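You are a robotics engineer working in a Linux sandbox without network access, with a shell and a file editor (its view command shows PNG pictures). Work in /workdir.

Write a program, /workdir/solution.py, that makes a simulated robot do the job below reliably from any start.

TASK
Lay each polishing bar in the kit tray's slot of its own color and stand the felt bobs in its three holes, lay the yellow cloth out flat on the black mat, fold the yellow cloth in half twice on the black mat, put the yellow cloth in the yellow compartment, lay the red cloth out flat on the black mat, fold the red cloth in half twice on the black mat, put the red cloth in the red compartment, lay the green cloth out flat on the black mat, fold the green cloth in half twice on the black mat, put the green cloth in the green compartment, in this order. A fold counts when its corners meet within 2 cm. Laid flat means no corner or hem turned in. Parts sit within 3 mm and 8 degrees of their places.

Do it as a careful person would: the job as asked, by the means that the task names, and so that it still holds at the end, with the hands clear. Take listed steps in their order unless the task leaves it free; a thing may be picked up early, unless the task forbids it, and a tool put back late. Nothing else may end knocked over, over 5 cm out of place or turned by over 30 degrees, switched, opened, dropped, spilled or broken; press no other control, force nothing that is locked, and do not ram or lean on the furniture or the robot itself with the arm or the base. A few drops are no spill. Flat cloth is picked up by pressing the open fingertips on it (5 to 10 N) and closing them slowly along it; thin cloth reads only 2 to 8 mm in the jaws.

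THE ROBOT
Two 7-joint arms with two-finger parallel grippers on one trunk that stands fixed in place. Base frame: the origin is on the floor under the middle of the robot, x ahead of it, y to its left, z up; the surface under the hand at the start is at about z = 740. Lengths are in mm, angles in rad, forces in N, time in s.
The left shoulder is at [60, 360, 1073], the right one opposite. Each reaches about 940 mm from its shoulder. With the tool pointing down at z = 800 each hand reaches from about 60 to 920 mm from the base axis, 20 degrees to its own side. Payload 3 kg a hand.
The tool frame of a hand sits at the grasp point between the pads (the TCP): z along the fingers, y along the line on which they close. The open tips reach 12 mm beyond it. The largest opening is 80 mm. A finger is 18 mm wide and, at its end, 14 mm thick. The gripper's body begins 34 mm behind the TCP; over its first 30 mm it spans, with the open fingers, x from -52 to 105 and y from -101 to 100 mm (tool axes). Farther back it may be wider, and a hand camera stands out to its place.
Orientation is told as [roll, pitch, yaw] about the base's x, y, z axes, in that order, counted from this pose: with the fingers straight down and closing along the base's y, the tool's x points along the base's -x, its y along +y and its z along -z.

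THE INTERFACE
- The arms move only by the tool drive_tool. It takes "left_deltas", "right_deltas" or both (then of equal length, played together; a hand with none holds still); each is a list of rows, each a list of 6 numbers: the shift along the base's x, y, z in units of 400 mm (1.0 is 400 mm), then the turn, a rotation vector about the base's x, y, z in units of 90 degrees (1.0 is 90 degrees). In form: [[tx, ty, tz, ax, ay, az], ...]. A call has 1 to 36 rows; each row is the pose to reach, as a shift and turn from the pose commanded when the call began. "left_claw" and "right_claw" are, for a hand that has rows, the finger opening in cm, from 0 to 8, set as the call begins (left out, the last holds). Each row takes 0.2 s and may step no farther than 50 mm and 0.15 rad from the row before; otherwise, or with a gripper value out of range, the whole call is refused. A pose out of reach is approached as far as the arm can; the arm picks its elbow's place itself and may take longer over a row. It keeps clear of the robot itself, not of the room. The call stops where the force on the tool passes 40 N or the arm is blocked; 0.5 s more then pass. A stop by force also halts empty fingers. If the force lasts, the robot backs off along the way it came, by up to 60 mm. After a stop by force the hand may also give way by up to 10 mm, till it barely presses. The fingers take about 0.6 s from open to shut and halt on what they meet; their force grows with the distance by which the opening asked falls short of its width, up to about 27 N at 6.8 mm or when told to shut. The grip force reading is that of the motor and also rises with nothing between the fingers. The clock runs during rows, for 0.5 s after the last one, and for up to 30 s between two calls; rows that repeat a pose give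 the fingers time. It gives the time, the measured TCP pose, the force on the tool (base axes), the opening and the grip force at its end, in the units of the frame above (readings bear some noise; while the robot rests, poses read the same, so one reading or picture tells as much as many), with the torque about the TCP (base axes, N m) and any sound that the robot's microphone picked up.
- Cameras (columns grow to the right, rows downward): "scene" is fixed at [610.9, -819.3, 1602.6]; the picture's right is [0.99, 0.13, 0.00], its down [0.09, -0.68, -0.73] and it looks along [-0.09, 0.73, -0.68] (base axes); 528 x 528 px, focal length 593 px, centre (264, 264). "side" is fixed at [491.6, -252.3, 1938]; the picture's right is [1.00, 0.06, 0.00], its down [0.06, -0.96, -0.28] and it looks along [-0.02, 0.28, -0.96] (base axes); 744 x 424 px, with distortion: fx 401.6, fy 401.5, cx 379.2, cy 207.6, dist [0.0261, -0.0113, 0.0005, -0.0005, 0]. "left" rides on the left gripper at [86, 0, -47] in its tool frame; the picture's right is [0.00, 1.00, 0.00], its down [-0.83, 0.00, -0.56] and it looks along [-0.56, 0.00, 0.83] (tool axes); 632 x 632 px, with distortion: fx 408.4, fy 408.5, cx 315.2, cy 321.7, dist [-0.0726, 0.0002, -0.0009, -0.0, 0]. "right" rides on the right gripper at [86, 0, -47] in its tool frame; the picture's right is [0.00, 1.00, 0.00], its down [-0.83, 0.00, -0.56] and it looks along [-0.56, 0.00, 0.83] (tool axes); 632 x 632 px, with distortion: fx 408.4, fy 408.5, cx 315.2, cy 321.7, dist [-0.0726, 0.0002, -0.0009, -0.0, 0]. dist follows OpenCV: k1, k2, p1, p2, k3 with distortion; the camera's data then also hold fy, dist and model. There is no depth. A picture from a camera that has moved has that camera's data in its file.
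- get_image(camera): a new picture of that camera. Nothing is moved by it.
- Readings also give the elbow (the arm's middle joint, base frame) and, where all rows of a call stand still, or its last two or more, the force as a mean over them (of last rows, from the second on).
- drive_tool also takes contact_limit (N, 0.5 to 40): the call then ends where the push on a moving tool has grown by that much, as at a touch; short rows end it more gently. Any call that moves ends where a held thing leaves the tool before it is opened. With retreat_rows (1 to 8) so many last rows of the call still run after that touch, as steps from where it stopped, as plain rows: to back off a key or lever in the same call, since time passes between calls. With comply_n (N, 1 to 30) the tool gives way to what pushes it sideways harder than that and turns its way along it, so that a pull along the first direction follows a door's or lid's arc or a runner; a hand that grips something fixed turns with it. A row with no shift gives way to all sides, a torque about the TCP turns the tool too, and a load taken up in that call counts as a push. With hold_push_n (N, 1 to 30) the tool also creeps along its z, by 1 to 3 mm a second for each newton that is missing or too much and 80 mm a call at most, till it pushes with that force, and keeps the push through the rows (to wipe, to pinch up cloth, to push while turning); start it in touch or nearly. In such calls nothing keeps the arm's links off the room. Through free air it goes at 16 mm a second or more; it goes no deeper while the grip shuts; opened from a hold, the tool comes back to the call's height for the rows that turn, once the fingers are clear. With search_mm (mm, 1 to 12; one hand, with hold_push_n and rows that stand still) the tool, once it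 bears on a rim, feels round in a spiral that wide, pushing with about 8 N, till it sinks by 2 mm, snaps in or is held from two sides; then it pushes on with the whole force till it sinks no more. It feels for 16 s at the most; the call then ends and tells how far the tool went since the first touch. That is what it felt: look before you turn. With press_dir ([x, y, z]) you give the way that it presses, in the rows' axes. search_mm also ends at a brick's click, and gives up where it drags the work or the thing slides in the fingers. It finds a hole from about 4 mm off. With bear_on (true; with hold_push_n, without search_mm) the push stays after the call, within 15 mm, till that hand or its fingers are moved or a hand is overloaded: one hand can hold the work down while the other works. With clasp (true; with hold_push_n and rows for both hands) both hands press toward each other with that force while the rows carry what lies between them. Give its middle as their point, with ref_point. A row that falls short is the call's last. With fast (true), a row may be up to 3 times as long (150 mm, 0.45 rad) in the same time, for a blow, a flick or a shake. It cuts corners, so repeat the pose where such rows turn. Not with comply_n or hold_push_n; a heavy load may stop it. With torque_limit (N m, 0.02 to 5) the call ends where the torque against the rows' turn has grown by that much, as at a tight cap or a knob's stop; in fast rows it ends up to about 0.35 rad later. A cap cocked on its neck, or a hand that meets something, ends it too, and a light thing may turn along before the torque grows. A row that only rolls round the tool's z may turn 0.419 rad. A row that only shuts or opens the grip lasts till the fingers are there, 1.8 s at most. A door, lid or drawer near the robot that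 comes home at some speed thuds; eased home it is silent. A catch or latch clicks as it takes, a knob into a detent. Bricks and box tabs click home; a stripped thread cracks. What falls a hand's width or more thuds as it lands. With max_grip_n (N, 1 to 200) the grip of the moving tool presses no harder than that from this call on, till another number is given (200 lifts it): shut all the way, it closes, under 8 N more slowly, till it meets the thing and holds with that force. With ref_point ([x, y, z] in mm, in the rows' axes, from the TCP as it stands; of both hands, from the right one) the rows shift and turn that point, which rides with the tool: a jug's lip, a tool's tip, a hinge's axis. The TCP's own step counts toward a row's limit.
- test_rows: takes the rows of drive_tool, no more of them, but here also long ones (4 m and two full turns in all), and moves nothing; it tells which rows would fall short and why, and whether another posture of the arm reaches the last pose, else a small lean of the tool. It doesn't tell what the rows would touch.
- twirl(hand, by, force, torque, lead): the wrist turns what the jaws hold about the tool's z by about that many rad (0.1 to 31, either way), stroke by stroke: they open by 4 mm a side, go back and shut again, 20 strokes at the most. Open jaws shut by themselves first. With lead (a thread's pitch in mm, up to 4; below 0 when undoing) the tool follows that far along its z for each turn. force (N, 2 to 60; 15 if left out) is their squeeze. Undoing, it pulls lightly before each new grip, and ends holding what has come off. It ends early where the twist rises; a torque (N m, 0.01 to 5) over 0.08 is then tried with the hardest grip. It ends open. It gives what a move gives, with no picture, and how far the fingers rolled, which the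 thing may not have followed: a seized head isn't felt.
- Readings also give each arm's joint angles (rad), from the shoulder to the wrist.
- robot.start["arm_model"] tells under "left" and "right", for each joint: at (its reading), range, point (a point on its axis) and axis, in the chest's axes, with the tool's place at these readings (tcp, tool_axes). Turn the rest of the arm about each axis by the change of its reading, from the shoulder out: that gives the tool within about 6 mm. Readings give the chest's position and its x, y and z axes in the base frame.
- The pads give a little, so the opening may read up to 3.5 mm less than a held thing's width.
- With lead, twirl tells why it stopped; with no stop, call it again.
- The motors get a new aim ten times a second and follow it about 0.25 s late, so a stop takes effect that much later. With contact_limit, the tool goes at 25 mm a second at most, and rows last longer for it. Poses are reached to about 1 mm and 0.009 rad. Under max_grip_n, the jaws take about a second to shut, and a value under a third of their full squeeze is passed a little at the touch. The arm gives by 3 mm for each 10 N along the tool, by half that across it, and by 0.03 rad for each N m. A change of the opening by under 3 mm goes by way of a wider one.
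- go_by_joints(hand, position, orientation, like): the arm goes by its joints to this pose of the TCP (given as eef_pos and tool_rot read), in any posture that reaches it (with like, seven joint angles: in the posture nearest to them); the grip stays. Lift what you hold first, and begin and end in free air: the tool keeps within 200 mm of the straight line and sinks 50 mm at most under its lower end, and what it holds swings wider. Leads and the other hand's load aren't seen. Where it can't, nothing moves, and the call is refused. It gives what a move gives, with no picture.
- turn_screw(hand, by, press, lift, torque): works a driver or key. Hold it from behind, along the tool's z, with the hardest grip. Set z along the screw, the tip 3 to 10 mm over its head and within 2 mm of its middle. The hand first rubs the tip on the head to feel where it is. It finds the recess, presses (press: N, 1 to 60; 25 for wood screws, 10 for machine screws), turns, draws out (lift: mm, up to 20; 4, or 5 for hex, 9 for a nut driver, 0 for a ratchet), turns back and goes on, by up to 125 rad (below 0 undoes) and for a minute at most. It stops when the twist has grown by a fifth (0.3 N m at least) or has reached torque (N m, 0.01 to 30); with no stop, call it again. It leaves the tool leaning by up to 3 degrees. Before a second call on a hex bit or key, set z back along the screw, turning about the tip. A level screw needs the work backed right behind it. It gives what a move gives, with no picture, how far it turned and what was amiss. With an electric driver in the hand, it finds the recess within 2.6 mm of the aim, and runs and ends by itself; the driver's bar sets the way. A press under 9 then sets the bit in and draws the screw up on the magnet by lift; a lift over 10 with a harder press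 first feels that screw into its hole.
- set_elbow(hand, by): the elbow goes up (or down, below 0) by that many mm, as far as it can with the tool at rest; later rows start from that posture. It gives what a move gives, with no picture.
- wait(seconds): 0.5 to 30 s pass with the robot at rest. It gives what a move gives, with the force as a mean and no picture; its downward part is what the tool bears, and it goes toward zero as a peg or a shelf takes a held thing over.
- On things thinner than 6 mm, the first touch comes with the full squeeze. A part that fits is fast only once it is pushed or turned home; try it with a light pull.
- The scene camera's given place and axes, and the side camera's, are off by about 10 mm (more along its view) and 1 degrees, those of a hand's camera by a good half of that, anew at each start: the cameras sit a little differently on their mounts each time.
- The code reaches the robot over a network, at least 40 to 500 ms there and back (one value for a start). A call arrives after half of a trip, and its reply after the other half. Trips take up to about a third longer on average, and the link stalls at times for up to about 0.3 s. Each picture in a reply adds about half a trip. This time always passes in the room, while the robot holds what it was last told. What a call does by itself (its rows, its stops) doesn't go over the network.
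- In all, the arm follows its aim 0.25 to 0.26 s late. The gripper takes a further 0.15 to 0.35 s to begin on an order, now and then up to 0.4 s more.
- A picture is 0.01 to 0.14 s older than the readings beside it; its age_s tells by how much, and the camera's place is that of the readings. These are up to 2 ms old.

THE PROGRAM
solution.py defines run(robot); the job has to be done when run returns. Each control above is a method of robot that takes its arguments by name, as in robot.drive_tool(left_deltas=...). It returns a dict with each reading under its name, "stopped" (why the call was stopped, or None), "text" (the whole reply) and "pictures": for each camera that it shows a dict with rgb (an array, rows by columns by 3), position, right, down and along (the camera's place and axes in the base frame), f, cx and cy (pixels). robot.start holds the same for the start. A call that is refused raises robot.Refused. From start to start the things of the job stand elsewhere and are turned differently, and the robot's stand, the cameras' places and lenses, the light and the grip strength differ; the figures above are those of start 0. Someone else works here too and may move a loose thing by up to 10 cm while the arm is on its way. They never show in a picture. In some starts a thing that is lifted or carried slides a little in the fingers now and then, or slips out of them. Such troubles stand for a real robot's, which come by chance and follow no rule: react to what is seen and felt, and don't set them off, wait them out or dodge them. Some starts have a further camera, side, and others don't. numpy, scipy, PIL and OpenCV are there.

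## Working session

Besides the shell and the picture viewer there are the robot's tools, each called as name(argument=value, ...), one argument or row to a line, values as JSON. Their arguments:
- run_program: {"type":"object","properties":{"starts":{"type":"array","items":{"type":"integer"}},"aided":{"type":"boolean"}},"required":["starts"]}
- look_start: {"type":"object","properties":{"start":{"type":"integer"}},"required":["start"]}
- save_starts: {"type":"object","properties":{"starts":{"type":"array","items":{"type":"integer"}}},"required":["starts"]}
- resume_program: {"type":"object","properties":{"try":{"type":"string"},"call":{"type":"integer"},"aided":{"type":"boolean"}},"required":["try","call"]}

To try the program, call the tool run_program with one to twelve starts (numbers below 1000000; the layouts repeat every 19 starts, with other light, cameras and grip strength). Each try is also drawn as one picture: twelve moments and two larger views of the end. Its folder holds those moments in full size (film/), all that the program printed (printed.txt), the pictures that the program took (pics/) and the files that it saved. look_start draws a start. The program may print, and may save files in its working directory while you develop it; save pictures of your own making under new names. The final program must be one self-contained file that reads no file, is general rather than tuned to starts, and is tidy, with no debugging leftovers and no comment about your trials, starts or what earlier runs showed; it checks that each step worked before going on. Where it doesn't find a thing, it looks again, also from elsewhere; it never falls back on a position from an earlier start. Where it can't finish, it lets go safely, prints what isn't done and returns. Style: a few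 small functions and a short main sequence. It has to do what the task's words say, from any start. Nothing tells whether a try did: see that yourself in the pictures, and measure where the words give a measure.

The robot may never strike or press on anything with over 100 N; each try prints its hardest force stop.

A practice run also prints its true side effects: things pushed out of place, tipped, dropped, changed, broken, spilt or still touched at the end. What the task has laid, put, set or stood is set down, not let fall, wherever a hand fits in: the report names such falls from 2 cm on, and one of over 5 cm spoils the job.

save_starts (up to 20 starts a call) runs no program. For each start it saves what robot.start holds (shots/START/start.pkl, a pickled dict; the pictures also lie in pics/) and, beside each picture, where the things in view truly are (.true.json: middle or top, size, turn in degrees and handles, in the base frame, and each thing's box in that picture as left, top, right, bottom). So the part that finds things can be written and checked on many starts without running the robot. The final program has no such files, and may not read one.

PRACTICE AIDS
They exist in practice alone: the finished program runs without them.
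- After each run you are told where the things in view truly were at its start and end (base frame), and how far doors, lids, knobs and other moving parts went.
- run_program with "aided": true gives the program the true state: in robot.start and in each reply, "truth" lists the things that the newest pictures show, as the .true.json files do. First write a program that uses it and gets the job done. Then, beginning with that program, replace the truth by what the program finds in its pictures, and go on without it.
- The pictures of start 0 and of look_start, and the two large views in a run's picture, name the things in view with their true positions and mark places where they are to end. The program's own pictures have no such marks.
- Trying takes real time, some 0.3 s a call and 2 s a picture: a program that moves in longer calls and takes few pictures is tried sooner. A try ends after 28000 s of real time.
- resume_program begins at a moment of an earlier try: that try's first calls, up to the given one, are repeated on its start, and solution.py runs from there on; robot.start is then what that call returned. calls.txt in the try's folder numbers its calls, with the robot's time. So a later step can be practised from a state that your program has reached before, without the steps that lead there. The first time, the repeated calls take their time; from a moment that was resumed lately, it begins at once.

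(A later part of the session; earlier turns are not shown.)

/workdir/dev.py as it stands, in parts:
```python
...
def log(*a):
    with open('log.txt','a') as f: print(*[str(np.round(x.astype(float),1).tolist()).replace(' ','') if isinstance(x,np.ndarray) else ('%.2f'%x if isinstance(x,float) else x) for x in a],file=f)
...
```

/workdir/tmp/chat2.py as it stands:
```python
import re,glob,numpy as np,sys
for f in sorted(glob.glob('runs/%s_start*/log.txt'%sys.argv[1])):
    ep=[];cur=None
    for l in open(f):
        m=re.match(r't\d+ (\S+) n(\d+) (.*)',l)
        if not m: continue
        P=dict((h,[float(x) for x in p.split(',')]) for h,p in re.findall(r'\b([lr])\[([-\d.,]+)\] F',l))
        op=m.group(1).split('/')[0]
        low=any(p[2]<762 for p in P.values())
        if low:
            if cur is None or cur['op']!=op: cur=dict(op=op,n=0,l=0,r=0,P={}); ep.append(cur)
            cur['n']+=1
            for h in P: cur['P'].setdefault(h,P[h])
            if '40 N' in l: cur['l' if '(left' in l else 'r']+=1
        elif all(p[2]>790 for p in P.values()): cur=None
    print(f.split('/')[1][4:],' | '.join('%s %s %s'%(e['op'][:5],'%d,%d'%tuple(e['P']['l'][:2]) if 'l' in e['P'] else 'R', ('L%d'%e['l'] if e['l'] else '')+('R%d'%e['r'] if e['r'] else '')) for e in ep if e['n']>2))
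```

```bash
cd /workdir && cat > tmp/s1.py <<'E'
import re,sys,glob
for d in sys.argv[1:]:
    L=open(f'runs/{d}/log.txt').read().split('\n'); o=''; pic=0
    for i,l in enumerate(L):
        if l.startswith('  pic'): pic=l.split()[1]; who=l.split()[3]
        if l.startswith('VARIANT'): o+=' V'+l.split()[2][0]
        if l.startswith('LEN'): pass
        if l.startswith('CLOTH') and 'open_up' not in who:
            prev=[x for x in L[max(0,i-12):i] if re.match(r't\d+ ',x) and 'view_mat' not in x and 'park' not in x]
            tag=prev[-1].split()[1] if prev else ''
            tag='d' if 'draw' in tag else 'O' if 'open_up' in tag else 'A' if 'anew' in tag else 'F' if 'fold' in tag else '?'
            o+=('\n   ' if tag in 'OA' else ' ')+'%s%s:%s'%(tag,pic,l.split()[1][:4])
        if l.startswith('   blunt') and L[i+1].startswith('   BL'): o+=str([int(float(x)) for x in l.split()[1][1:-1].split(',')]).replace(' ','')
        if l.startswith('   QUAD'): o+=' Q'+str([int(float(x)) for x in l.split()[1][1:-1].split(',')]).replace(' ','')+'s%d'%float(l.split()[-1])
        if l.startswith('FLAT!'): o+=' FLAT!'
        if l.startswith('TROUBLE'): o+=' !'+l[24:50]
    print(d,o)
E
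python3 tmp/s1.py 022_start1 022_start3 022_start5 022_start7 022_start17 021_start40
```

```text
022_start1  VF
   O22:0.77 Q[190,226,210,228]s14
   A23:0.87 d24:0.98[12,11,10,10] d25:0.98[11,11,9,11] Q[233,240,244,241]s5
   A26:0.89 d27:1.00[13,9,9,15] d28:1.00[12,11,10,15] Q[239,242,245,241]s5
   A29:0.90 d30:1.01[12,10,10,11] d31:1.00[16,11,8,10] Q[239,243,244,243]s4 !w the cloth does not lie f
   O40:0.79 Q[195,227,194,249]s15
   A41:0.86 d42:0.99[14,11,10,15] d43:1.00[14,11,8,12] Q[239,241,244,243]s4
   A44:0.90 d45:1.00[14,11,10,13] d46:1.01[15,11,10,12] Q[240,241,246,248]s7
   A47:0.90 d48:1.00[13,9,10,21] d49:1.01[13,12,9,12] Q[241,241,246,247]s7 !w the cloth does not lie f
   O58:0.80 Q[199,224,195,247]s12
   A59:0.87 d60:0.99[12,12,10,10] d61:0.99[10,12,10,11] Q[239,242,239,240]s4
   A62:0.90 d63:1.01[12,12,10,12] d64:0.99[10,12,10,12] Q[236,239,243,241]s4
   A65:0.90 d66:1.00[12,12,8,12] d67:0.98[12,12,9,12] Q[233,239,245,241]s5 !w the cloth does not lie f
022_start3  VF
   O19:0.81 Q[221,224,183,247]s13
   A20:0.84 d21:0.99[21,11,12,12] d22:1.00[29,12,12,11] Q[240,237,243,246]s10
   A23:0.88 d24:1.00[22,11,12,13] d25:1.00[31,12,11,13] Q[231,241,248,245]s7
   A26:0.87 d27:1.01[22,12,12,11] d28:1.01[28,12,12,12] Q[241,243,246,244]s10 !w the cloth does not lie f
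   O37:0.51 Q[215,195,196,111]s38 !w the cloth does not lie f
   O46:0.71 Q[196,197,196,228]s41
   A47:0.85 d48:0.95[14,19,9,10] d49:0.99[14,16,9,9] Q[238,236,245,246]s6
   A50:0.89 d51:0.99[14,19,10,10] d52:1.01[12,20,8,10] Q[240,239,246,247]s6
   A53:0.90 d54:1.00[13,19,10,11] d55:1.01[14,19,9,10] Q[240,239,247,248]s7 !w the cloth does not lie f
022_start5  VF
   O19:0.74 Q[206,243,148,245]s20
   A20:0.89 d21:1.00[12,12,9,12] d22:1.00[11,12,9,12] Q[240,239,244,245]s4
   A23:0.89 d24:1.01[15,10,12,10] d25:1.01[25,11,10,11] Q[242,242,243,243]s8
   A26:0.86 d27:1.00[22,12,10,10] d28:1.01[10,11,11,10] Q[244,244,244,240]s2 !w the cloth does not lie f
   O37:0.78 Q[190,226,197,245]s16
   A38:0.88 d39:0.98[14,9,10,10] d40:1.00[15,10,10,10] Q[239,244,246,240]s4
   A41:0.89 d42:1.00[15,9,11,14] d43:1.00[13,11,10,15] Q[241,242,244,242]s5
   A44:0.88 d45:0.99[12,11,9,16] d46:1.01[12,11,9,15] Q[241,241,244,243]s4 !w the cloth does not lie f
   O55:0.85 Q[215,222,203,250]s12
   A56:0.84 d57:0.99[15,13,9,12] d58:0.99[10,14,9,12] Q[237,237,243,243]s3
   A59:0.90 d60:1.01[13,10,10,12] d61:0.99[13,11,9,13] Q[238,237,244,245]s4
   A62:0.90 d63:1.00[13,12,10,12] d64:0.99[13,12,10,14] Q[236,240,242,240]s5 !w the cloth does not lie f
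022_start7  VF
   O19:0.78 Q[196,232,194,234]s14
   A20:0.87 d21:0.98[10,9,10,14] d22:0.98[11,9,9,12] Q[239,239,235,242]s8
   A23:0.89 d24:1.00[12,9,9,12] d25:1.00[12,9,9,13] Q[239,241,245,243]s3
   A26:0.90 d27:0.95[12,9,10,10] d28:0.93[16,9,9,12] Q[222,243,225,244]s3 !w the cloth does not lie f
   O37:0.80 Q[194,235,203,242]s9
   A38:0.88 d39:0.99[12,9,9,13] d40:1.00[11,9,8,12] Q[233,240,248,246]s8
   A41:0.89 d42:1.00[12,10,9,12] d43:0.99[12,10,9,12] Q[228,239,248,248]s9
   A44:0.90 d45:0.99[13,9,9,13] d46:0.98[12,10,8,12] Q[225,243,248,241]s16 !w the cloth does not lie f
   O58:0.80 Q[227,232,173,248]s12
   A59:0.84 d60:0.99[10,13,10,10] d61:0.98[10,15,13,10] Q[244,240,220,244]s22
   A62:0.83 d63:0.99[12,14,11,12] d64:0.99[13,14,13,13] Q[235,243,244,241]s5
   A65:0.88 d66:0.99[14,15,9,12] d67:0.98[20,14,12,11] Q[224,241,247,244]s10 !w the cloth does not lie f
022_start17  VF
   O19:0.82 Q[196,239,203,238]s6
   A20:0.85 d21:1.00[13,10,11,11] d22:1.01[12,10,11,11] Q[245,243,246,242]s5 FLAT! F23:0.51 Q[122,247,120,247]s4 F27:0.29 Q[131,167,147,119]s38 !w the second fold is not n
   O37:0.80 Q[193,236,199,238]s7
   A38:0.89 d39:1.00[13,10,9,13] d40:1.01[13,12,10,12] Q[242,243,244,241]s4
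   A41:0.90 d42:1.00[13,12,9,13] d43:1.01[12,11,9,12] Q[243,242,244,241]s4
   A44:0.90 d45:1.01[12,12,10,12] d46:1.01[9,10,10,12] Q[241,243,242,244]s4 !w the cloth does not lie f
   O55:0.80 Q[192,225,212,242]s14
   A56:0.85 d57:0.97[11,11,10,13] d58:0.99[11,9,11,11] Q[238,242,245,239]s5 FLAT! F59:0.50 Q[117,244,123,245]s6 F63:0.30 Q[232,232,107,94]s98 !w the second fold is not n
021_start40  VF
   O19:0.38 !w the cloth does not lie f
   O28:0.95 Q[240,220,239,242]s12
   A29:0.84 d30:0.99[12,11,10,10] d31:0.99[12,10,12,10] Q[237,241,246,237]s4
   A32:0.86 d33:1.00[13,12,12,13] d34:0.99[13,11,12,13] Q[240,241,242,240]s4
   A35:0.84 d36:1.00[13,10,12,14] d37:1.00[12,9,12,12] Q[242,243,243,238]s5 !w the cloth does not lie f
   O49:0.84 Q[189,239,228,241]s5
   A50:0.88 d51:0.99[14,9,8,12] d52:1.00[16,10,8,12] Q[237,239,247,245]s5
   A53:0.89 d54:1.00[12,9,7,12] d55:1.01[12,11,8,12] Q[243,241,244,244]s4
   A56:0.90 d57:1.00[15,9,7,12] d58:1.01[14,9,7,13] Q[241,239,247,244]s3 !w the cloth does not lie f
```

```bash
cd /workdir && python3 tmp/s1.py 022_start0 022_start2 022_start6 022_start8; python3 tmp/chat2.py 022 | head -30
```

```text
022_start0  VT
   O19:0.70 d20:0.90[15,20,8,12] Q[190,240,262,241]s20
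   A21:0.73 d22:0.87[13,13,12,9] Q[180,245,238,246]s7
   A23:0.69 d24:0.83[11,15,8,12] Q[162,249,242,246]s3
   A25:0.77 d26:0.89[11,17,10,10] Q[182,247,241,247]s6 !w the cloth does not lie f
   O35:0.66 d36:0.67[10,12,10,9] Q[165,236,161,243]s3
   A37:0.75 d38:0.76[12,11,8,9] Q[179,245,185,245]s4
   A39:0.75 d40:0.81[11,12,12,10] Q[177,244,208,246]s8
   A41:0.75 d42:0.80[13,14,9,9] Q[177,247,206,245]s4 !w the cloth does not lie f
   O54:0.84 d55:0.94[11,16,10,10] Q[212,239,254,245]s21
   A56:0.73 d57:0.76[13,13,8,10] Q[173,244,198,236]s3
   A58:0.79 d59:0.95[9,24,10,11] Q[214,235,254,246]s11
   A60:0.74 d61:0.78[10,10,9,11] Q[174,246,199,240]s3 !w the cloth does not lie f
022_start2  VT
   O19:0.74 d20:0.79[15,11,9,9] Q[190,236,195,243]s4
   A21:0.74 d22:0.80[10,12,11,9] Q[180,241,206,246]s8
   A23:0.73 d24:0.75[14,14,10,9] Q[171,241,189,244]s4
   A25:0.74 d26:0.94[11,13,15,11] Q[240,216,247,246]s14 !w the cloth does not lie f
   O35:0.78 d36:0.81[10,10,11,10] Q[179,240,213,242]s4
   A37:0.74 d38:0.75[12,12,7,9] Q[176,246,185,239]s4
   A39:0.70 d40:0.82[10,13,11,11] Q[162,250,235,245]s5
   A41:0.75 d42:0.77[10,14,8,11] Q[187,244,184,242]s3 !w the cloth does not lie f
   O51:0.64 d52:0.65[12,9,8,10] Q[167,235,151,244]s4
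   A53:0.75 d54:0.76[14,13,9,10] Q[191,243,179,240]s3
   A55:0.77 d56:0.78[10,13,9,11] Q[195,242,182,243]s2
   A57:0.77 d58:0.94[11,18,6,10] Q[204,243,266,244]s20 !w the cloth does not lie f
022_start6  VT
   O22:0.57 d23:0.59[11,9,10,13] Q[178,238,116,236]s4
   A24:0.73 d25:0.91[12,13,10,10] Q[190,240,263,245]s19
   A26:0.75 d27:0.92[11,17,10,11] Q[194,242,259,243]s15
   A28:0.75 d29:0.81[10,12,10,9] Q[180,242,210,246]s3 !w the cloth does not lie f
   O38:0.66 d39:0.67[11,12,9,9] Q[163,238,164,243]s4
   A40:0.78 d41:0.93[13,9,9,11] Q[233,220,250,241]s13
   A42:0.73 d43:0.75[10,13,8,10] Q[169,240,191,243]s3
   A44:0.75 d45:0.92[11,11,16,11] Q[194,241,256,250]s8 !w the cloth does not lie f
   O54:0.62 d55:0.65[12,13,12,13] Q[153,240,163,242]s4
   A56:0.76 d57:0.92[19,17,8,10] Q[193,245,266,241]s16
   A58:0.74 d59:0.76[10,14,8,10] Q[170,243,195,246]s3
   A60:0.76 d61:0.77[13,10,9,9] Q[180,243,193,244]s3 !w the cloth does not lie f
022_start8  VT
   O19:0.79 d20:0.80[12,19,10,10] Q[217,236,179,240]s5
   A21:0.77 d22:0.95[13,11,13,9] Q[240,212,249,248]s8
   A23:0.73 d24:0.92[14,33,15,9] Q[211,231,253,245]s18
   A25:0.77 d26:0.80[10,14,8,12] Q[189,241,194,243]s4 !w the cloth does not lie f
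   O41:0.77 d42:0.78[12,11,8,10] Q[166,239,216,244]s5
   A43:0.76 d44:0.94[10,28,12,10] Q[212,234,256,246]s13
   A45:0.77 d46:0.94[12,15,9,11] Q[229,232,247,241]s14
   A47:0.77 d48:0.85[12,12,11,10] Q[172,249,236,247]s6 !w the cloth does not lie f
start0 pick_ 389,333  | open_ 479,190  | draw 442,252 L5 | lay_a 452,230 L1 | draw 457,214 L5 | lay_a 451,211 L5 | draw 438,232 L3R2 | lay_a 432,220 L1 | draw 463,220 L5 | pick_ 502,69  | open_ 495,185  | draw 445,220 L5 | lay_a 431,221 L5 | draw 463,207 L3R2 | lay_a 450,208 L7 | draw 457,221 L5 | lay_a 446,217 L3 | draw 456,218 L5 | pick_ 482,72  | open_ 463,132  | draw 471,231 L5 | lay_a 463,224 L3 | draw 455,210 L3R2 | lay_a 444,210  | draw 472,224 L5 | lay_a 465,211 L4 | draw 460,215 L6
start1 pick_ 388,335  | open_ 481,190 L1 | lay_a 537,244  | draw 441,218  | draw 524,233 L1 | lay_a 518,229  | draw 434,230  | draw 524,230 L2 | lay_a 528,227  | draw 433,228 L1 | draw 523,239 L3 | pick_ 587,59  | open_ 497,173  | lay_a 547,243  | draw 439,216  | draw 533,220  | lay_a 538,229  | draw 438,228 L1 | draw 523,229 L1 | lay_a 522,228  | draw 435,225  | draw 522,231 L1 | pick_ 595,54  | open_ 489,173  | lay_a 551,228  | draw 440,215 L1 | draw 536,227  | lay_a 540,229  | draw 433,226 L1 | draw 535,230  | lay_a 535,229  | draw 434,231  | draw 525,226 L2
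start10 pick_ 386,337  | open_ 482,162  | lay_a 552,247  | draw 436,213  | draw 521,230 L2 | lay_a 522,227  | draw 433,224  | draw 527,231  | lay_a 528,229  | draw 434,229  | draw 525,233 L2 | pick_ 589,62  | open_ 492,172  | lay_a 548,246  | draw 438,220  | draw 533,225  | lay_a 538,228  | draw 436,226  | draw 524,229 L1 | lay_a 530,231  | draw 432,224  | draw 520,241 L2 | pick_ 591,59  | open_ 489,176  | lay_a 547,229  | draw 437,225  | draw 520,229 L2 | lay_a 522,229  | draw 434,228  | draw 519,233 L2 | lay_a 533,232  | draw 431,226  | draw 534,224 
start15 pick_ 337,388  | open_ 470,209  | draw 414,269 L5 | lay_a 403,267 L9 | draw 425,255 L6 | lay_a 413,258 L6 | pick_ 283,115  | open_ 483,225  | draw 412,292 L5 | lay_a 402,288  | draw 439,254 L5 | lay_a 426,256 L12 | draw 424,266 L5 | lay_a 417,262 L6 | draw 424,261 L5 | pick_ 483,125 
start17 pick_ 464,370  | open_ 538,238  | lay_a 597,297  | draw 493,265  | draw 595,272  | fold_ 636,182  | fold_ R  | fold_ 564,216  | pick_ 601,189  | open_ 550,217  | lay_a 598,295  | draw 488,276  | draw 572,275  | lay_a 588,278  | draw 485,283  | draw 569,278  | lay_a 585,281  | draw 481,277 L1 | draw 567,288 L2 | pick_ 639,113  | open_ 554,215  | lay_a 600,301  | draw 505,276  | draw 586,271  | fold_ 630,181  | fold_ R  | fold_ 570,212 
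start2 pick_ 412,324  | open_ 498,199 L3 | draw 441,241 L5 | lay_a 434,233 L9 | draw 460,217 L1R5 | lay_a 448,216 L5 | draw 453,219 L5 | lay_a 440,218 L3 | draw 456,219 L5 | pick_ 556,42  | open_ 490,146  | draw 433,254 L5 | lay_a 444,238 L3 | draw 456,217 L5 | lay_a 441,215 L6 | draw 441,227 L5 | lay_a 430,219 L6 | draw 467,209 L5 | pick_ 478,65  | open_ 481,163 L1 | draw 446,216 L4R1 | lay_a 431,218  | draw 467,200 L4R1 | lay_a 458,200  | draw 473,204 L2R3 | lay_a 462,207  | draw 468,213 L5
start3 pick_ 413,320  | open_ 467,181  | lay_a 556,206  | draw 451,235  | draw 518,234 L2 | lay_a 530,226  | draw 450,248  | draw 526,236 L2 | lay_a 521,231  | draw 449,243  | draw 522,230 L1 | pick_ 590,63  | open_ 475,162  | pick_ 363,102  | open_ 478,187 L3 | lay_a 547,251  | draw 444,212  | draw 542,230 L1 | lay_a 536,233  | draw 438,222 L1 | draw 522,229 L1 | lay_a 528,229  | draw 439,225 L1 | draw 522,231 
start4 pick_ 385,339  | open_ 489,149  | draw 442,215 L5 | lay_a 429,214 L2 | draw 468,198 L2 | lay_a 481,203 L2 | draw 440,230 L5 | lay_a 444,215 L1 | draw 474,216 L2 | pick_ 567,40  | open_ 471,183  | draw 406,253 L5 | lay_a 400,244 L7 | draw 463,197 L5 | lay_a 456,202 L4 | draw 462,215 L1 | lay_a 466,201 L4 | draw 457,228 L5 | pick_ 500,54  | open_ 489,170  | draw 436,218 L3R2 | lay_a 423,217 L1
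start5 pick_ 384,339  | open_ 484,169  | lay_a 538,225  | draw 442,226  | draw 534,227  | lay_a 537,232  | draw 439,229  | draw 534,228 L1 | lay_a 541,229  | draw 452,244  | draw 528,219  | pick_ 585,59  | open_ 479,184  | lay_a 551,238  | draw 435,208  | draw 534,224 L1 | lay_a 537,231  | draw 434,220  | draw 524,240 L1 | lay_a 532,236  | draw 437,212  | draw 532,234 L2 | pick_ 590,52  | open_ 509,160  | lay_a 560,204  | draw 443,210 L1 | draw 524,236 L2 | lay_a 523,234  | draw 436,231 L1 | draw 522,234 L2 | lay_a 529,230  | draw 436,232  | draw 537,228 
start6 pick_ 384,338  | open_ 493,184 L2 | draw 447,184 R5 | lay_a 437,189 L4 | draw 454,213 L5 | lay_a 453,209 L4 | draw 459,226 L6 | lay_a 454,214 L3 | draw 456,223 L6 | pick_ 486,77 L1 | open_ 495,177  | draw 446,227 L5 | lay_a 432,224 L3 | draw 464,211 L2 | lay_a 500,202 L1 | draw 452,227 L5 | lay_a 439,225 L9 | draw 457,219 L2R2 | pick_ 521,69  | open_ 480,166  | draw 433,215 L5 | lay_a 422,216 L5 | draw 466,196 L6 | lay_a 456,203  | draw 450,231 L5 | lay_a 437,230 L3 | draw 463,216 L4R1
start7 pick_ 388,337  | open_ 491,185  | lay_a 552,236  | draw 436,207  | draw 527,233 L1 | lay_a 534,231  | draw 432,225  | draw 527,235 L1 | lay_a 530,233  | draw 432,226  | draw 512,236  | pick_ 588,55  | open_ 481,179  | lay_a 543,250  | draw 443,218  | draw 541,229 L1 | lay_a 542,230  | draw 438,227  | draw 520,231 L1 | lay_a 526,227  | draw 437,231  | draw 530,220 L1 | pick_ 593,53  | open_ 480,168  | lay_a 558,202  | draw 437,208  | draw 535,231 L1 | lay_a 536,233  | draw 437,213  | draw 525,231 L1 | lay_a 533,230  | draw 444,235  | draw 515,232 L1
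start8 pick_ 412,320  | open_ 500,139  | draw 487,193 L4R1 | lay_a 478,197 L3 | draw 465,220 L3 | lay_a 498,209  | draw 454,221 L5 | lay_a 453,208 L3 | draw 469,221 L5 | pick_ 484,68  | open_ 492,161  | draw 423,255 L5 | lay_a 410,252 L9 | draw 455,228 L5 | lay_a 465,218 L1 | draw 467,215 L5 | lay_a 471,204  | draw 458,231 L6
```

```bash
cd /workdir && cat build.sh && wc -l src/*.py exp/e12.py dev.py && cat src/a_core.py src/b_mat.py
```

```text
#!/bin/bash
# build.sh EXPERIMENT.py -> solution.py with dev helpers;  build.sh -> final
cd /workdir
if [ -z "$1" ]; then cat src/[a-z]_*.py > solution.py; else cat src/[a-y]_*.py dev.py "$1" > solution.py; fi
python3 -m py_compile solution.py && wc -l solution.py
  286 src/a_core.py
   93 src/b_mat.py
  298 src/c_parts.py
  389 src/d_spread.py
  137 src/e_fold.py
   38 src/f_steps.py
   46 exp/e12.py
   51 dev.py
 1338 total
"""Pack a polishing kit: bars into slots, bobs into holes, three cloths spread, folded and put away."""
from collections import namedtuple
from itertools import combinations, product

import cv2
import numpy as np
from scipy.ndimage import gaussian_filter1d, map_coordinates
from scipy.optimize import least_squares
from scipy.signal import find_peaks
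from scipy.spatial.distance import cdist
from scipy.spatial.transform import Rotation
from scipy.stats import siegelslopes

PI = np.pi
HANDS = ("left", "right")
SIDE = {"left": 1, "right": -1}
OTHER = {"left": "right", "right": "left"}
UP = np.array([0.0, 0.0, 1.0])
TIP = 12.0  # the fingertips reach this far beyond the TCP
COLOURS = {  # ranges of hue and saturation
    "white": (-120, 240, 0.0, 0.24), "blue": (200, 235, 0.3, 1.0), "brown": (11, 26, 0.35, 1.0),
    "yellow": (38.5, 66, 0.58, 1.0), "red": (-25, 10.5, 0.35, 1.0), "green": (100, 160, 0.22, 1.0),
}


class Trouble(Exception):
    """A step did not work."""


# ---------------------------------------------------------------- geometry

def vec(*values):
    return np.array(values, float)


def at(point, z):
    return vec(point[0], point[1], z)


def norm(v):
    return float(np.linalg.norm(v))


def unit(v):
    return v / max(norm(v), 1e-9)


def heading(angle):
    return vec(np.cos(angle), np.sin(angle), 0)


def bearing(v):
    return float(np.arctan2(v[1], v[0]))


def wrap(angle, period=2 * PI, about=0.0):
    return (angle - about + period / 2) % period - period / 2 + about


def spin(rotvec):
    return Rotation.from_rotvec(rotvec).as_matrix()


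def tool(yaw=0.0, pitch=0.0, roll=0.0):
    """Tool axes as columns; with no angles the fingers point down and close along y."""
    return Rotation.from_euler("xyz", [roll, pitch, yaw]).as_matrix() @ np.diag([-1.0, 1.0, -1.0])


def outward(hand, turn=0.0, pitch=0.0):
    """Tool axes with the camera on the hand's own side; pitch -pi/2 points it at the other hand."""
    return tool(-SIDE[hand] * PI / 2 + turn, pitch)


# ---------------------------------------------------------------- pictures

class Picture:
    """A hand camera's picture with its corrected pose and neutral colours."""

    def __init__(self, data, place, mount, gains):
        self.rgb = data["rgb"].astype(np.float32) * gains.astype(np.float32)
        self.lens = np.array([[data["f"], 0, data["cx"]], [0, data.get("fy", data["f"]), data["cy"]], [0, 0, 1.0]])
        self.dist = np.array(data.get("dist", np.zeros(5)), float)
        axes = np.column_stack([data["right"], data["down"], data["along"]])
        self.given = place, Rotation.from_matrix(axes).as_matrix()
        self.remount(mount)

    def remount(self, mount):
        self.eye = self.given[0] + self.given[1] @ mount[:3]
        self.axes = self.given[1] @ spin(mount[3:])

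    def project(self, points):
        local = (np.asarray(points, float) - self.eye) @ self.axes
        depth = np.maximum(local[..., 2], 1e-3)
        x, y = np.clip(local[..., 0] / depth, -1.5, 1.5), np.clip(local[..., 1] / depth, -1.5, 1.5)
        k1, k2, p1, p2, k3 = self.dist
        r2 = x * x + y * y
        radial = 1 + r2 * (k1 + r2 * (k2 + r2 * k3))
        u = x * radial + 2 * p1 * x * y + p2 * (r2 + 2 * x * x)
        v = y * radial + 2 * p2 * x * y + p1 * (r2 + 2 * y * y)
        return np.stack([u, v], -1) * np.diag(self.lens)[:2] + self.lens[:2, 2]

    def rays(self, pixels):
        flat = cv2.undistortPoints(np.asarray(pixels, float).reshape(-1, 1, 2), self.lens, self.dist)[:, 0]
        rays = np.column_stack([flat, np.ones(len(flat))]) @ self.axes.T
        return rays / np.linalg.norm(rays, axis=1, keepdims=True)

    def on_plane(self, pixels, z):
        rays = self.rays(pixels)
        return self.eye + rays * ((z - self.eye[2]) / rays[:, 2])[:, None]

    def sees(self, points, margin=2):
        pixels = self.project(points)
        return np.all((pixels > margin) & (pixels < vec(*self.rgb.shape[1::-1]) - 1 - margin), axis=-1)

    def sample(self, points):
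        """Colours at a grid of points; black where the picture does not reach."""
        pixels = self.project(points).astype(np.float32)
        return cv2.remap(self.rgb, pixels[..., 0], pixels[..., 1], cv2.INTER_LINEAR)


class Plan:
    """A picture redrawn as seen from above, for things at the height of middle; rows run along x."""

    def __init__(self, picture, middle, reach, cell=1.0):
        self.corner, self.cell = middle - vec(reach, reach, 0), cell
        steps = np.arange(0, 2 * reach, cell)
        self.points = self.corner + np.stack(np.meshgrid(steps, steps, [0.0], indexing="ij"), -1)[:, :, 0]
        self.rgb = picture.sample(self.points)
        self.seen = picture.sees(self.points)

    def place(self, pixels):
        """Base coordinates of (column, row) pixels."""
        pixels = np.asarray(pixels, float)
        return self.corner + self.cell * np.stack([pixels[..., 1], pixels[..., 0], 0 * pixels[..., 0]], -1)


def coloured(rgb, colour):
    """Brightness where the picture has this colour, zero elsewhere."""
    hue, saturation, value = cv2.split(cv2.cvtColor(cv2.GaussianBlur(rgb, (0, 0), 0.8), cv2.COLOR_RGB2HSV))
    hue = wrap(hue, 360, 60)
    first, last, palest, deepest = COLOURS[colour]
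    return value * ((first <= hue) & (hue <= last) & (palest <= saturation) & (saturation <= deepest) & (value > 14))


def patches(mask, least=20):
    """The connected parts of a mask, largest first."""
    count, labels, stats, _ = cv2.connectedComponentsWithStats(mask.astype(np.uint8))
    order = sorted(range(1, count), key=lambda i: -stats[i, cv2.CC_STAT_AREA])
    return [labels == i for i in order if stats[i, cv2.CC_STAT_AREA] >= least]


def outline(mask):
    contours, _ = cv2.findContours(mask.astype(np.uint8), cv2.RETR_EXTERNAL, cv2.CHAIN_APPROX_NONE)
    return max(contours, key=len)[:, 0].astype(float)


def grown(mask, size):
    return cv2.dilate(mask.astype(np.uint8), cv2.getStructuringElement(cv2.MORPH_ELLIPSE, (size | 1, size | 1))) > 0


def opened(mask, size):
    return grown(~grown(~mask, size), size)


def box_round(points):
    """Middle, length, width and bearing of the smallest rectangle round points on a level."""
    (x, y), (a, b), degrees = cv2.minAreaRect(points[:, :2].astype(np.float32))
    return vec(x, y, points[0, 2]), max(a, b), min(a, b), wrap(np.radians(degrees + (a < b) * 90), PI)


def faces(plan, colour, length, width, slack):
    """Middle and bearing of each evenly lit face of this colour and size, brightest first."""
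    light, found = coloured(plan.rgb, colour), []
    peaks = cv2.GaussianBlur(light, (0, 0), 2.5 / plan.cell)
    for _ in range(25):
        spot = np.unravel_index(peaks.argmax(), peaks.shape)
        if peaks[spot] < 45:
            break
        for share in (0.88, 0.8):
            labels = cv2.connectedComponents(opened(light > share * peaks[spot], 5).astype(np.uint8))[1]
            face = (labels == labels[spot]) & (labels > 0)
            if face.any():
                middle, long, short, yaw = box_round(plan.place(outline(face)))
                full = face.sum() * plan.cell ** 2 > 0.7 * long * short
                if full and max(abs(long - length), abs(short - width)) < slack:
                    found.append((middle, yaw))
                    break
        face[spot] = True
        peaks[grown(face, int(12 / plan.cell))] = 0
    return found


def meeting(eyes, rays):
    """The point nearest to all the rays, and its greatest distance from one of them."""
    across = [np.eye(3) - np.outer(ray, ray) for ray in rays]
    point = np.linalg.lstsq(sum(across), sum(a @ eye for a, eye in zip(across, eyes)), rcond=None)[0]
    return point, max(norm(a @ (point - eye)) for a, eye in zip(across, eyes))


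# ---------------------------------------------------------------- the robot

class Rig:
    """The robot, driven by poses in the base frame, with calibrated hand cameras."""

    def __init__(self, robot):
        self.robot, self.state = robot, robot.start
        self.mount = {hand: np.zeros(6) for hand in HANDS}
        self.gains = {hand: np.ones(3) for hand in HANDS}
        self.camera = {}
        for hand in HANDS:
            data, axes = robot.start["pictures"][hand], self.axes(hand)
            self.camera[hand] = (data["position"] - self.tcp(hand)) @ axes, data["along"] @ axes

    def tcp(self, hand):
        return vec(*self.state[hand + "_eef_pos"])

    def axes(self, hand):
        return tool(*self.state[hand + "_tool_rot"][::-1])

    def width(self, hand):
        return self.state[hand + "_width"]

    def look(self, hand):
        place = self.tcp(hand) + self.axes(hand) @ self.camera[hand][0]
        return Picture(self.robot.get_image(camera=hand)["pictures"][hand], place, self.mount[hand], self.gains[hand])

    def viewpoint(self, hand, target, distance, axes):
        """The tool pose from which the hand's camera looks at target."""
        place, along = self.camera[hand]
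        return target - axes @ (place + distance * along), axes

    def drive(self, rows, jaws=None, **options):
        """One call with rows of (shift in mm, turn in rad); tells why it was stopped, if it was."""
        for hand, steps in rows.items():
            options[hand + "_deltas"] = (np.array(steps, float) / np.repeat([400, PI / 2], 3)).tolist()
            if jaws is not None:
                options[hand + "_claw"] = jaws / 10
        try:
            self.state = self.robot.drive_tool(**options)
        except self.robot.Refused as refusal:
            raise Trouble(f"a move was refused: {refusal}") from refusal
        return self.state["stopped"]

    def stay(self, hands, rows=1, **options):
        return self.drive({hand: np.zeros((rows, 6)) for hand in hands}, **options)

    def follow(self, ways, step=45.0, ease=False, rest=0, **options):
        """Take each hand through its (point, axes) stations in step with the other; axes may be None."""
        paths = self.interpolate(ways, step, ease, rest)
        bases = {hand: (self.tcp(hand), self.axes(hand)) for hand in ways}
        for first in range(0, max(map(len, paths.values())), 36):
            parts = {hand: path[first:first + 36] for hand, path in paths.items()}
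            rows = {hand: [[*(point - bases[hand][0]), *Rotation.from_matrix(axes @ bases[hand][1].T).as_rotvec()]
                           for point, axes in part] for hand, part in parts.items()}
            if self.drive(rows, **options):
                break
            bases = {hand: part[-1] for hand, part in parts.items()}
        return self.state["stopped"]

    def interpolate(self, ways, step, ease, rest):
        count, legs = max(map(len, ways.values())), {}
        for hand, way in ways.items():
            point, axes, legs[hand] = self.tcp(hand), self.axes(hand), []
            for goal, goal_axes in list(way) + [way[-1]] * (count - len(way)):
                goal_axes = axes if goal_axes is None else goal_axes
                legs[hand].append((point, axes, goal - point, Rotation.from_matrix(goal_axes @ axes.T).as_rotvec()))
                point, axes = goal, goal_axes
        cost = np.max([[max(norm(leg[2]) / step, norm(leg[3]) / 0.14, 1e-6) for leg in legs[hand]] for hand in ways], 0)
        ticks = np.arange(int(np.ceil(cost.sum())) + 4 * ease)
        speed = np.minimum(np.minimum(ticks + 1, len(ticks) - ticks), 5 if ease else 1)
        progress = np.interp(np.cumsum(speed) / speed.sum() * cost.sum(), np.r_[0, np.cumsum(cost)], range(count + 1))
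        paths = {hand: [] for hand in ways}
        for part in np.r_[progress, [count] * rest]:
            index = min(int(part), count - 1)
            for hand in ways:
                point, axes, shift, turn = legs[hand][index]
                paths[hand].append((point + (part - index) * shift, spin((part - index) * turn) @ axes))
        return paths

    def move(self, ways, **options):
        """Like follow, for free air: being stopped is trouble."""
        if self.follow(ways, **options):
            raise Trouble(self.state["stopped"])

    def go(self, hand, point, axes=None, **options):
        self.move({hand: [(point, axes)]}, **options)


# ---------------------------------------------------------------- the mat and the cameras

MAT, MAT_THICK = 300.0, 3.0
EDGE_BLUR = 0.8  # a dark thing looks smaller than it is, and so this much farther away
CALIBRATION_VIEWS = ((0.0, 0.3, 400), (1.3, -0.05, 400), (2.3, 0.25, 370), (3.2, 0.6, 340))  # yaw, pitch, distance


def rest_pose(hand):
    return vec(430, SIDE[hand] * 430, 1060), outward(hand)


def rough_mat(picture, z):
    """Middle and bearing of the dark square of the mat's size, or None."""
    plan = Plan(picture, at(picture.eye + picture.axes[:, 2] * (picture.eye[2] - z), z), 450, 2.0)
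    grey = cv2.GaussianBlur(plan.rgb.max(axis=2), (0, 0), 1)
    for level in np.percentile(grey[plan.seen], [20, 30, 40, 15, 50, 10]):
        for part in patches(opened(plan.seen & (grey < 1.25 * level), 11), 0.75 * (MAT / 2) ** 2):
            middle, length, width, yaw = box_round(plan.place(outline(part)))
            if max(abs(length - MAT), abs(width - MAT)) < 20:
                return middle, wrap(yaw, PI / 2)
    return None


def mat_edge(picture, middle, bearing_out):
    """Two pixels on the side of the mat that faces that way, or None."""
    out, along = heading(bearing_out), heading(bearing_out + PI / 2)
    across, places = np.arange(-40, 40, 0.25), np.linspace(-0.42, 0.42, 41) * MAT
    points = middle + np.outer(places, along)[:, None] + np.outer(across + MAT / 2, out)
    grey = np.mean([picture.sample(points + along * shift).mean(axis=2) for shift in (-2, 0, 2)], axis=0)
    light = gaussian_filter1d(grey, 4, axis=1) > 1.25 * np.median(grey[:, :40], axis=1, keepdims=True)
    slope, columns = gaussian_filter1d(grey, 3, axis=1, order=1) ** 3, np.arange(len(across))
    best = (slope * (np.abs(columns - light.argmax(axis=1)[:, None]) < 10)).argmax(axis=1)
    weight = np.maximum(slope, 1e-9) * (np.abs(columns - best[:, None]) <= 6)
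    edge = weight @ across / weight.sum(axis=1)
    rise, offset = siegelslopes(edge, places)
    good = light.any(axis=1) & (np.abs(edge - offset - rise * places) < 0.4)
    if good.sum() < 18:
        return None
    ends = places[good][[0, -1]]
    line = np.polyval(np.polyfit(places[good], edge[good], 1), ends)
    return picture.project(middle + np.outer(ends, along) + np.outer(line + MAT / 2, out))


def fit_mounts(pictures, middle, yaw):
    """Each camera's offset on its mount and the mat's pose that agree with all pictures."""
    spread, shake = np.repeat([5, 0.01], 3), 0.001
    views = [(index, picture) for index, hand in enumerate(HANDS) for picture in pictures[hand]]
    edges = [[mat_edge(picture, middle, yaw + side * PI / 2) for side in range(4)] for _, picture in views]

    def misfit(x):
        mounts, shakes, errors = x[4:16].reshape(2, 6) * spread, x[16:].reshape(-1, 3) * shake, []
        for (index, picture), own, sides in zip(views, shakes, edges):
            picture.remount(mounts[index] + np.r_[0, 0, 0, own])
            for side, pixels in enumerate(sides):
                out = heading(x[3] / 100 + side * PI / 2)
                foot_shows = (picture.eye - middle) @ out > MAT / 2
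                if pixels is not None:
                    errors.extend((picture.on_plane(pixels, x[2] - MAT_THICK * foot_shows) - x[:3]) @ out - MAT / 2)
        return np.r_[errors, 0.15 * x[4:]]

    first = np.r_[middle, yaw * 100, np.zeros(12 + 3 * len(views))]
    fit = least_squares(misfit, least_squares(misfit, first).x, loss="soft_l1", f_scale=0.4)
    errors = np.abs(fit.fun[:4 - len(first)])
    if len(errors) < 6 * len(views) or np.median(errors) > 0.4:
        raise Trouble("the cameras do not agree on the mat")
    return dict(zip(HANDS, fit.x[4:16].reshape(2, 6) * spread)), fit.x[:3], fit.x[3] / 100


def find_mat(rig):
    for y in (180, 330, 30):
        rig.go("left", *rig.viewpoint("left", vec(480, y, 743), 480, tool(0, 0.45)), jaws=80, rest=1)
        found = rough_mat(rig.look("left"), 743)
        if found:
            return found
    raise Trouble("the mat is not in sight")


def calibrate(rig):
    """Find the mat, and from several views of it where the cameras sit and how they tint."""
    rig.move({hand: [(at(rig.tcp(hand), 1060), None), rest_pose(hand)] for hand in HANDS}, jaws=80)
    middle, yaw = find_mat(rig)
    pictures = {hand: [] for hand in HANDS}
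    for hand in HANDS:
        for turn, pitch, distance in CALIBRATION_VIEWS:
            rig.go(hand, *rig.viewpoint(hand, middle, distance, tool(-SIDE[hand] * turn, pitch)), rest=2)
            pictures[hand].append(rig.look(hand))
        rig.go(hand, *rest_pose(hand))
        tint = np.median([np.median(Plan(p, middle, 100, 4.0).rgb, axis=(0, 1)) for p in pictures[hand]], axis=0)
        rig.gains[hand] = tint.mean() / tint
    rig.mount, middle, _ = fit_mounts(pictures, middle, yaw)
    return middle + EDGE_BLUR * UP
```

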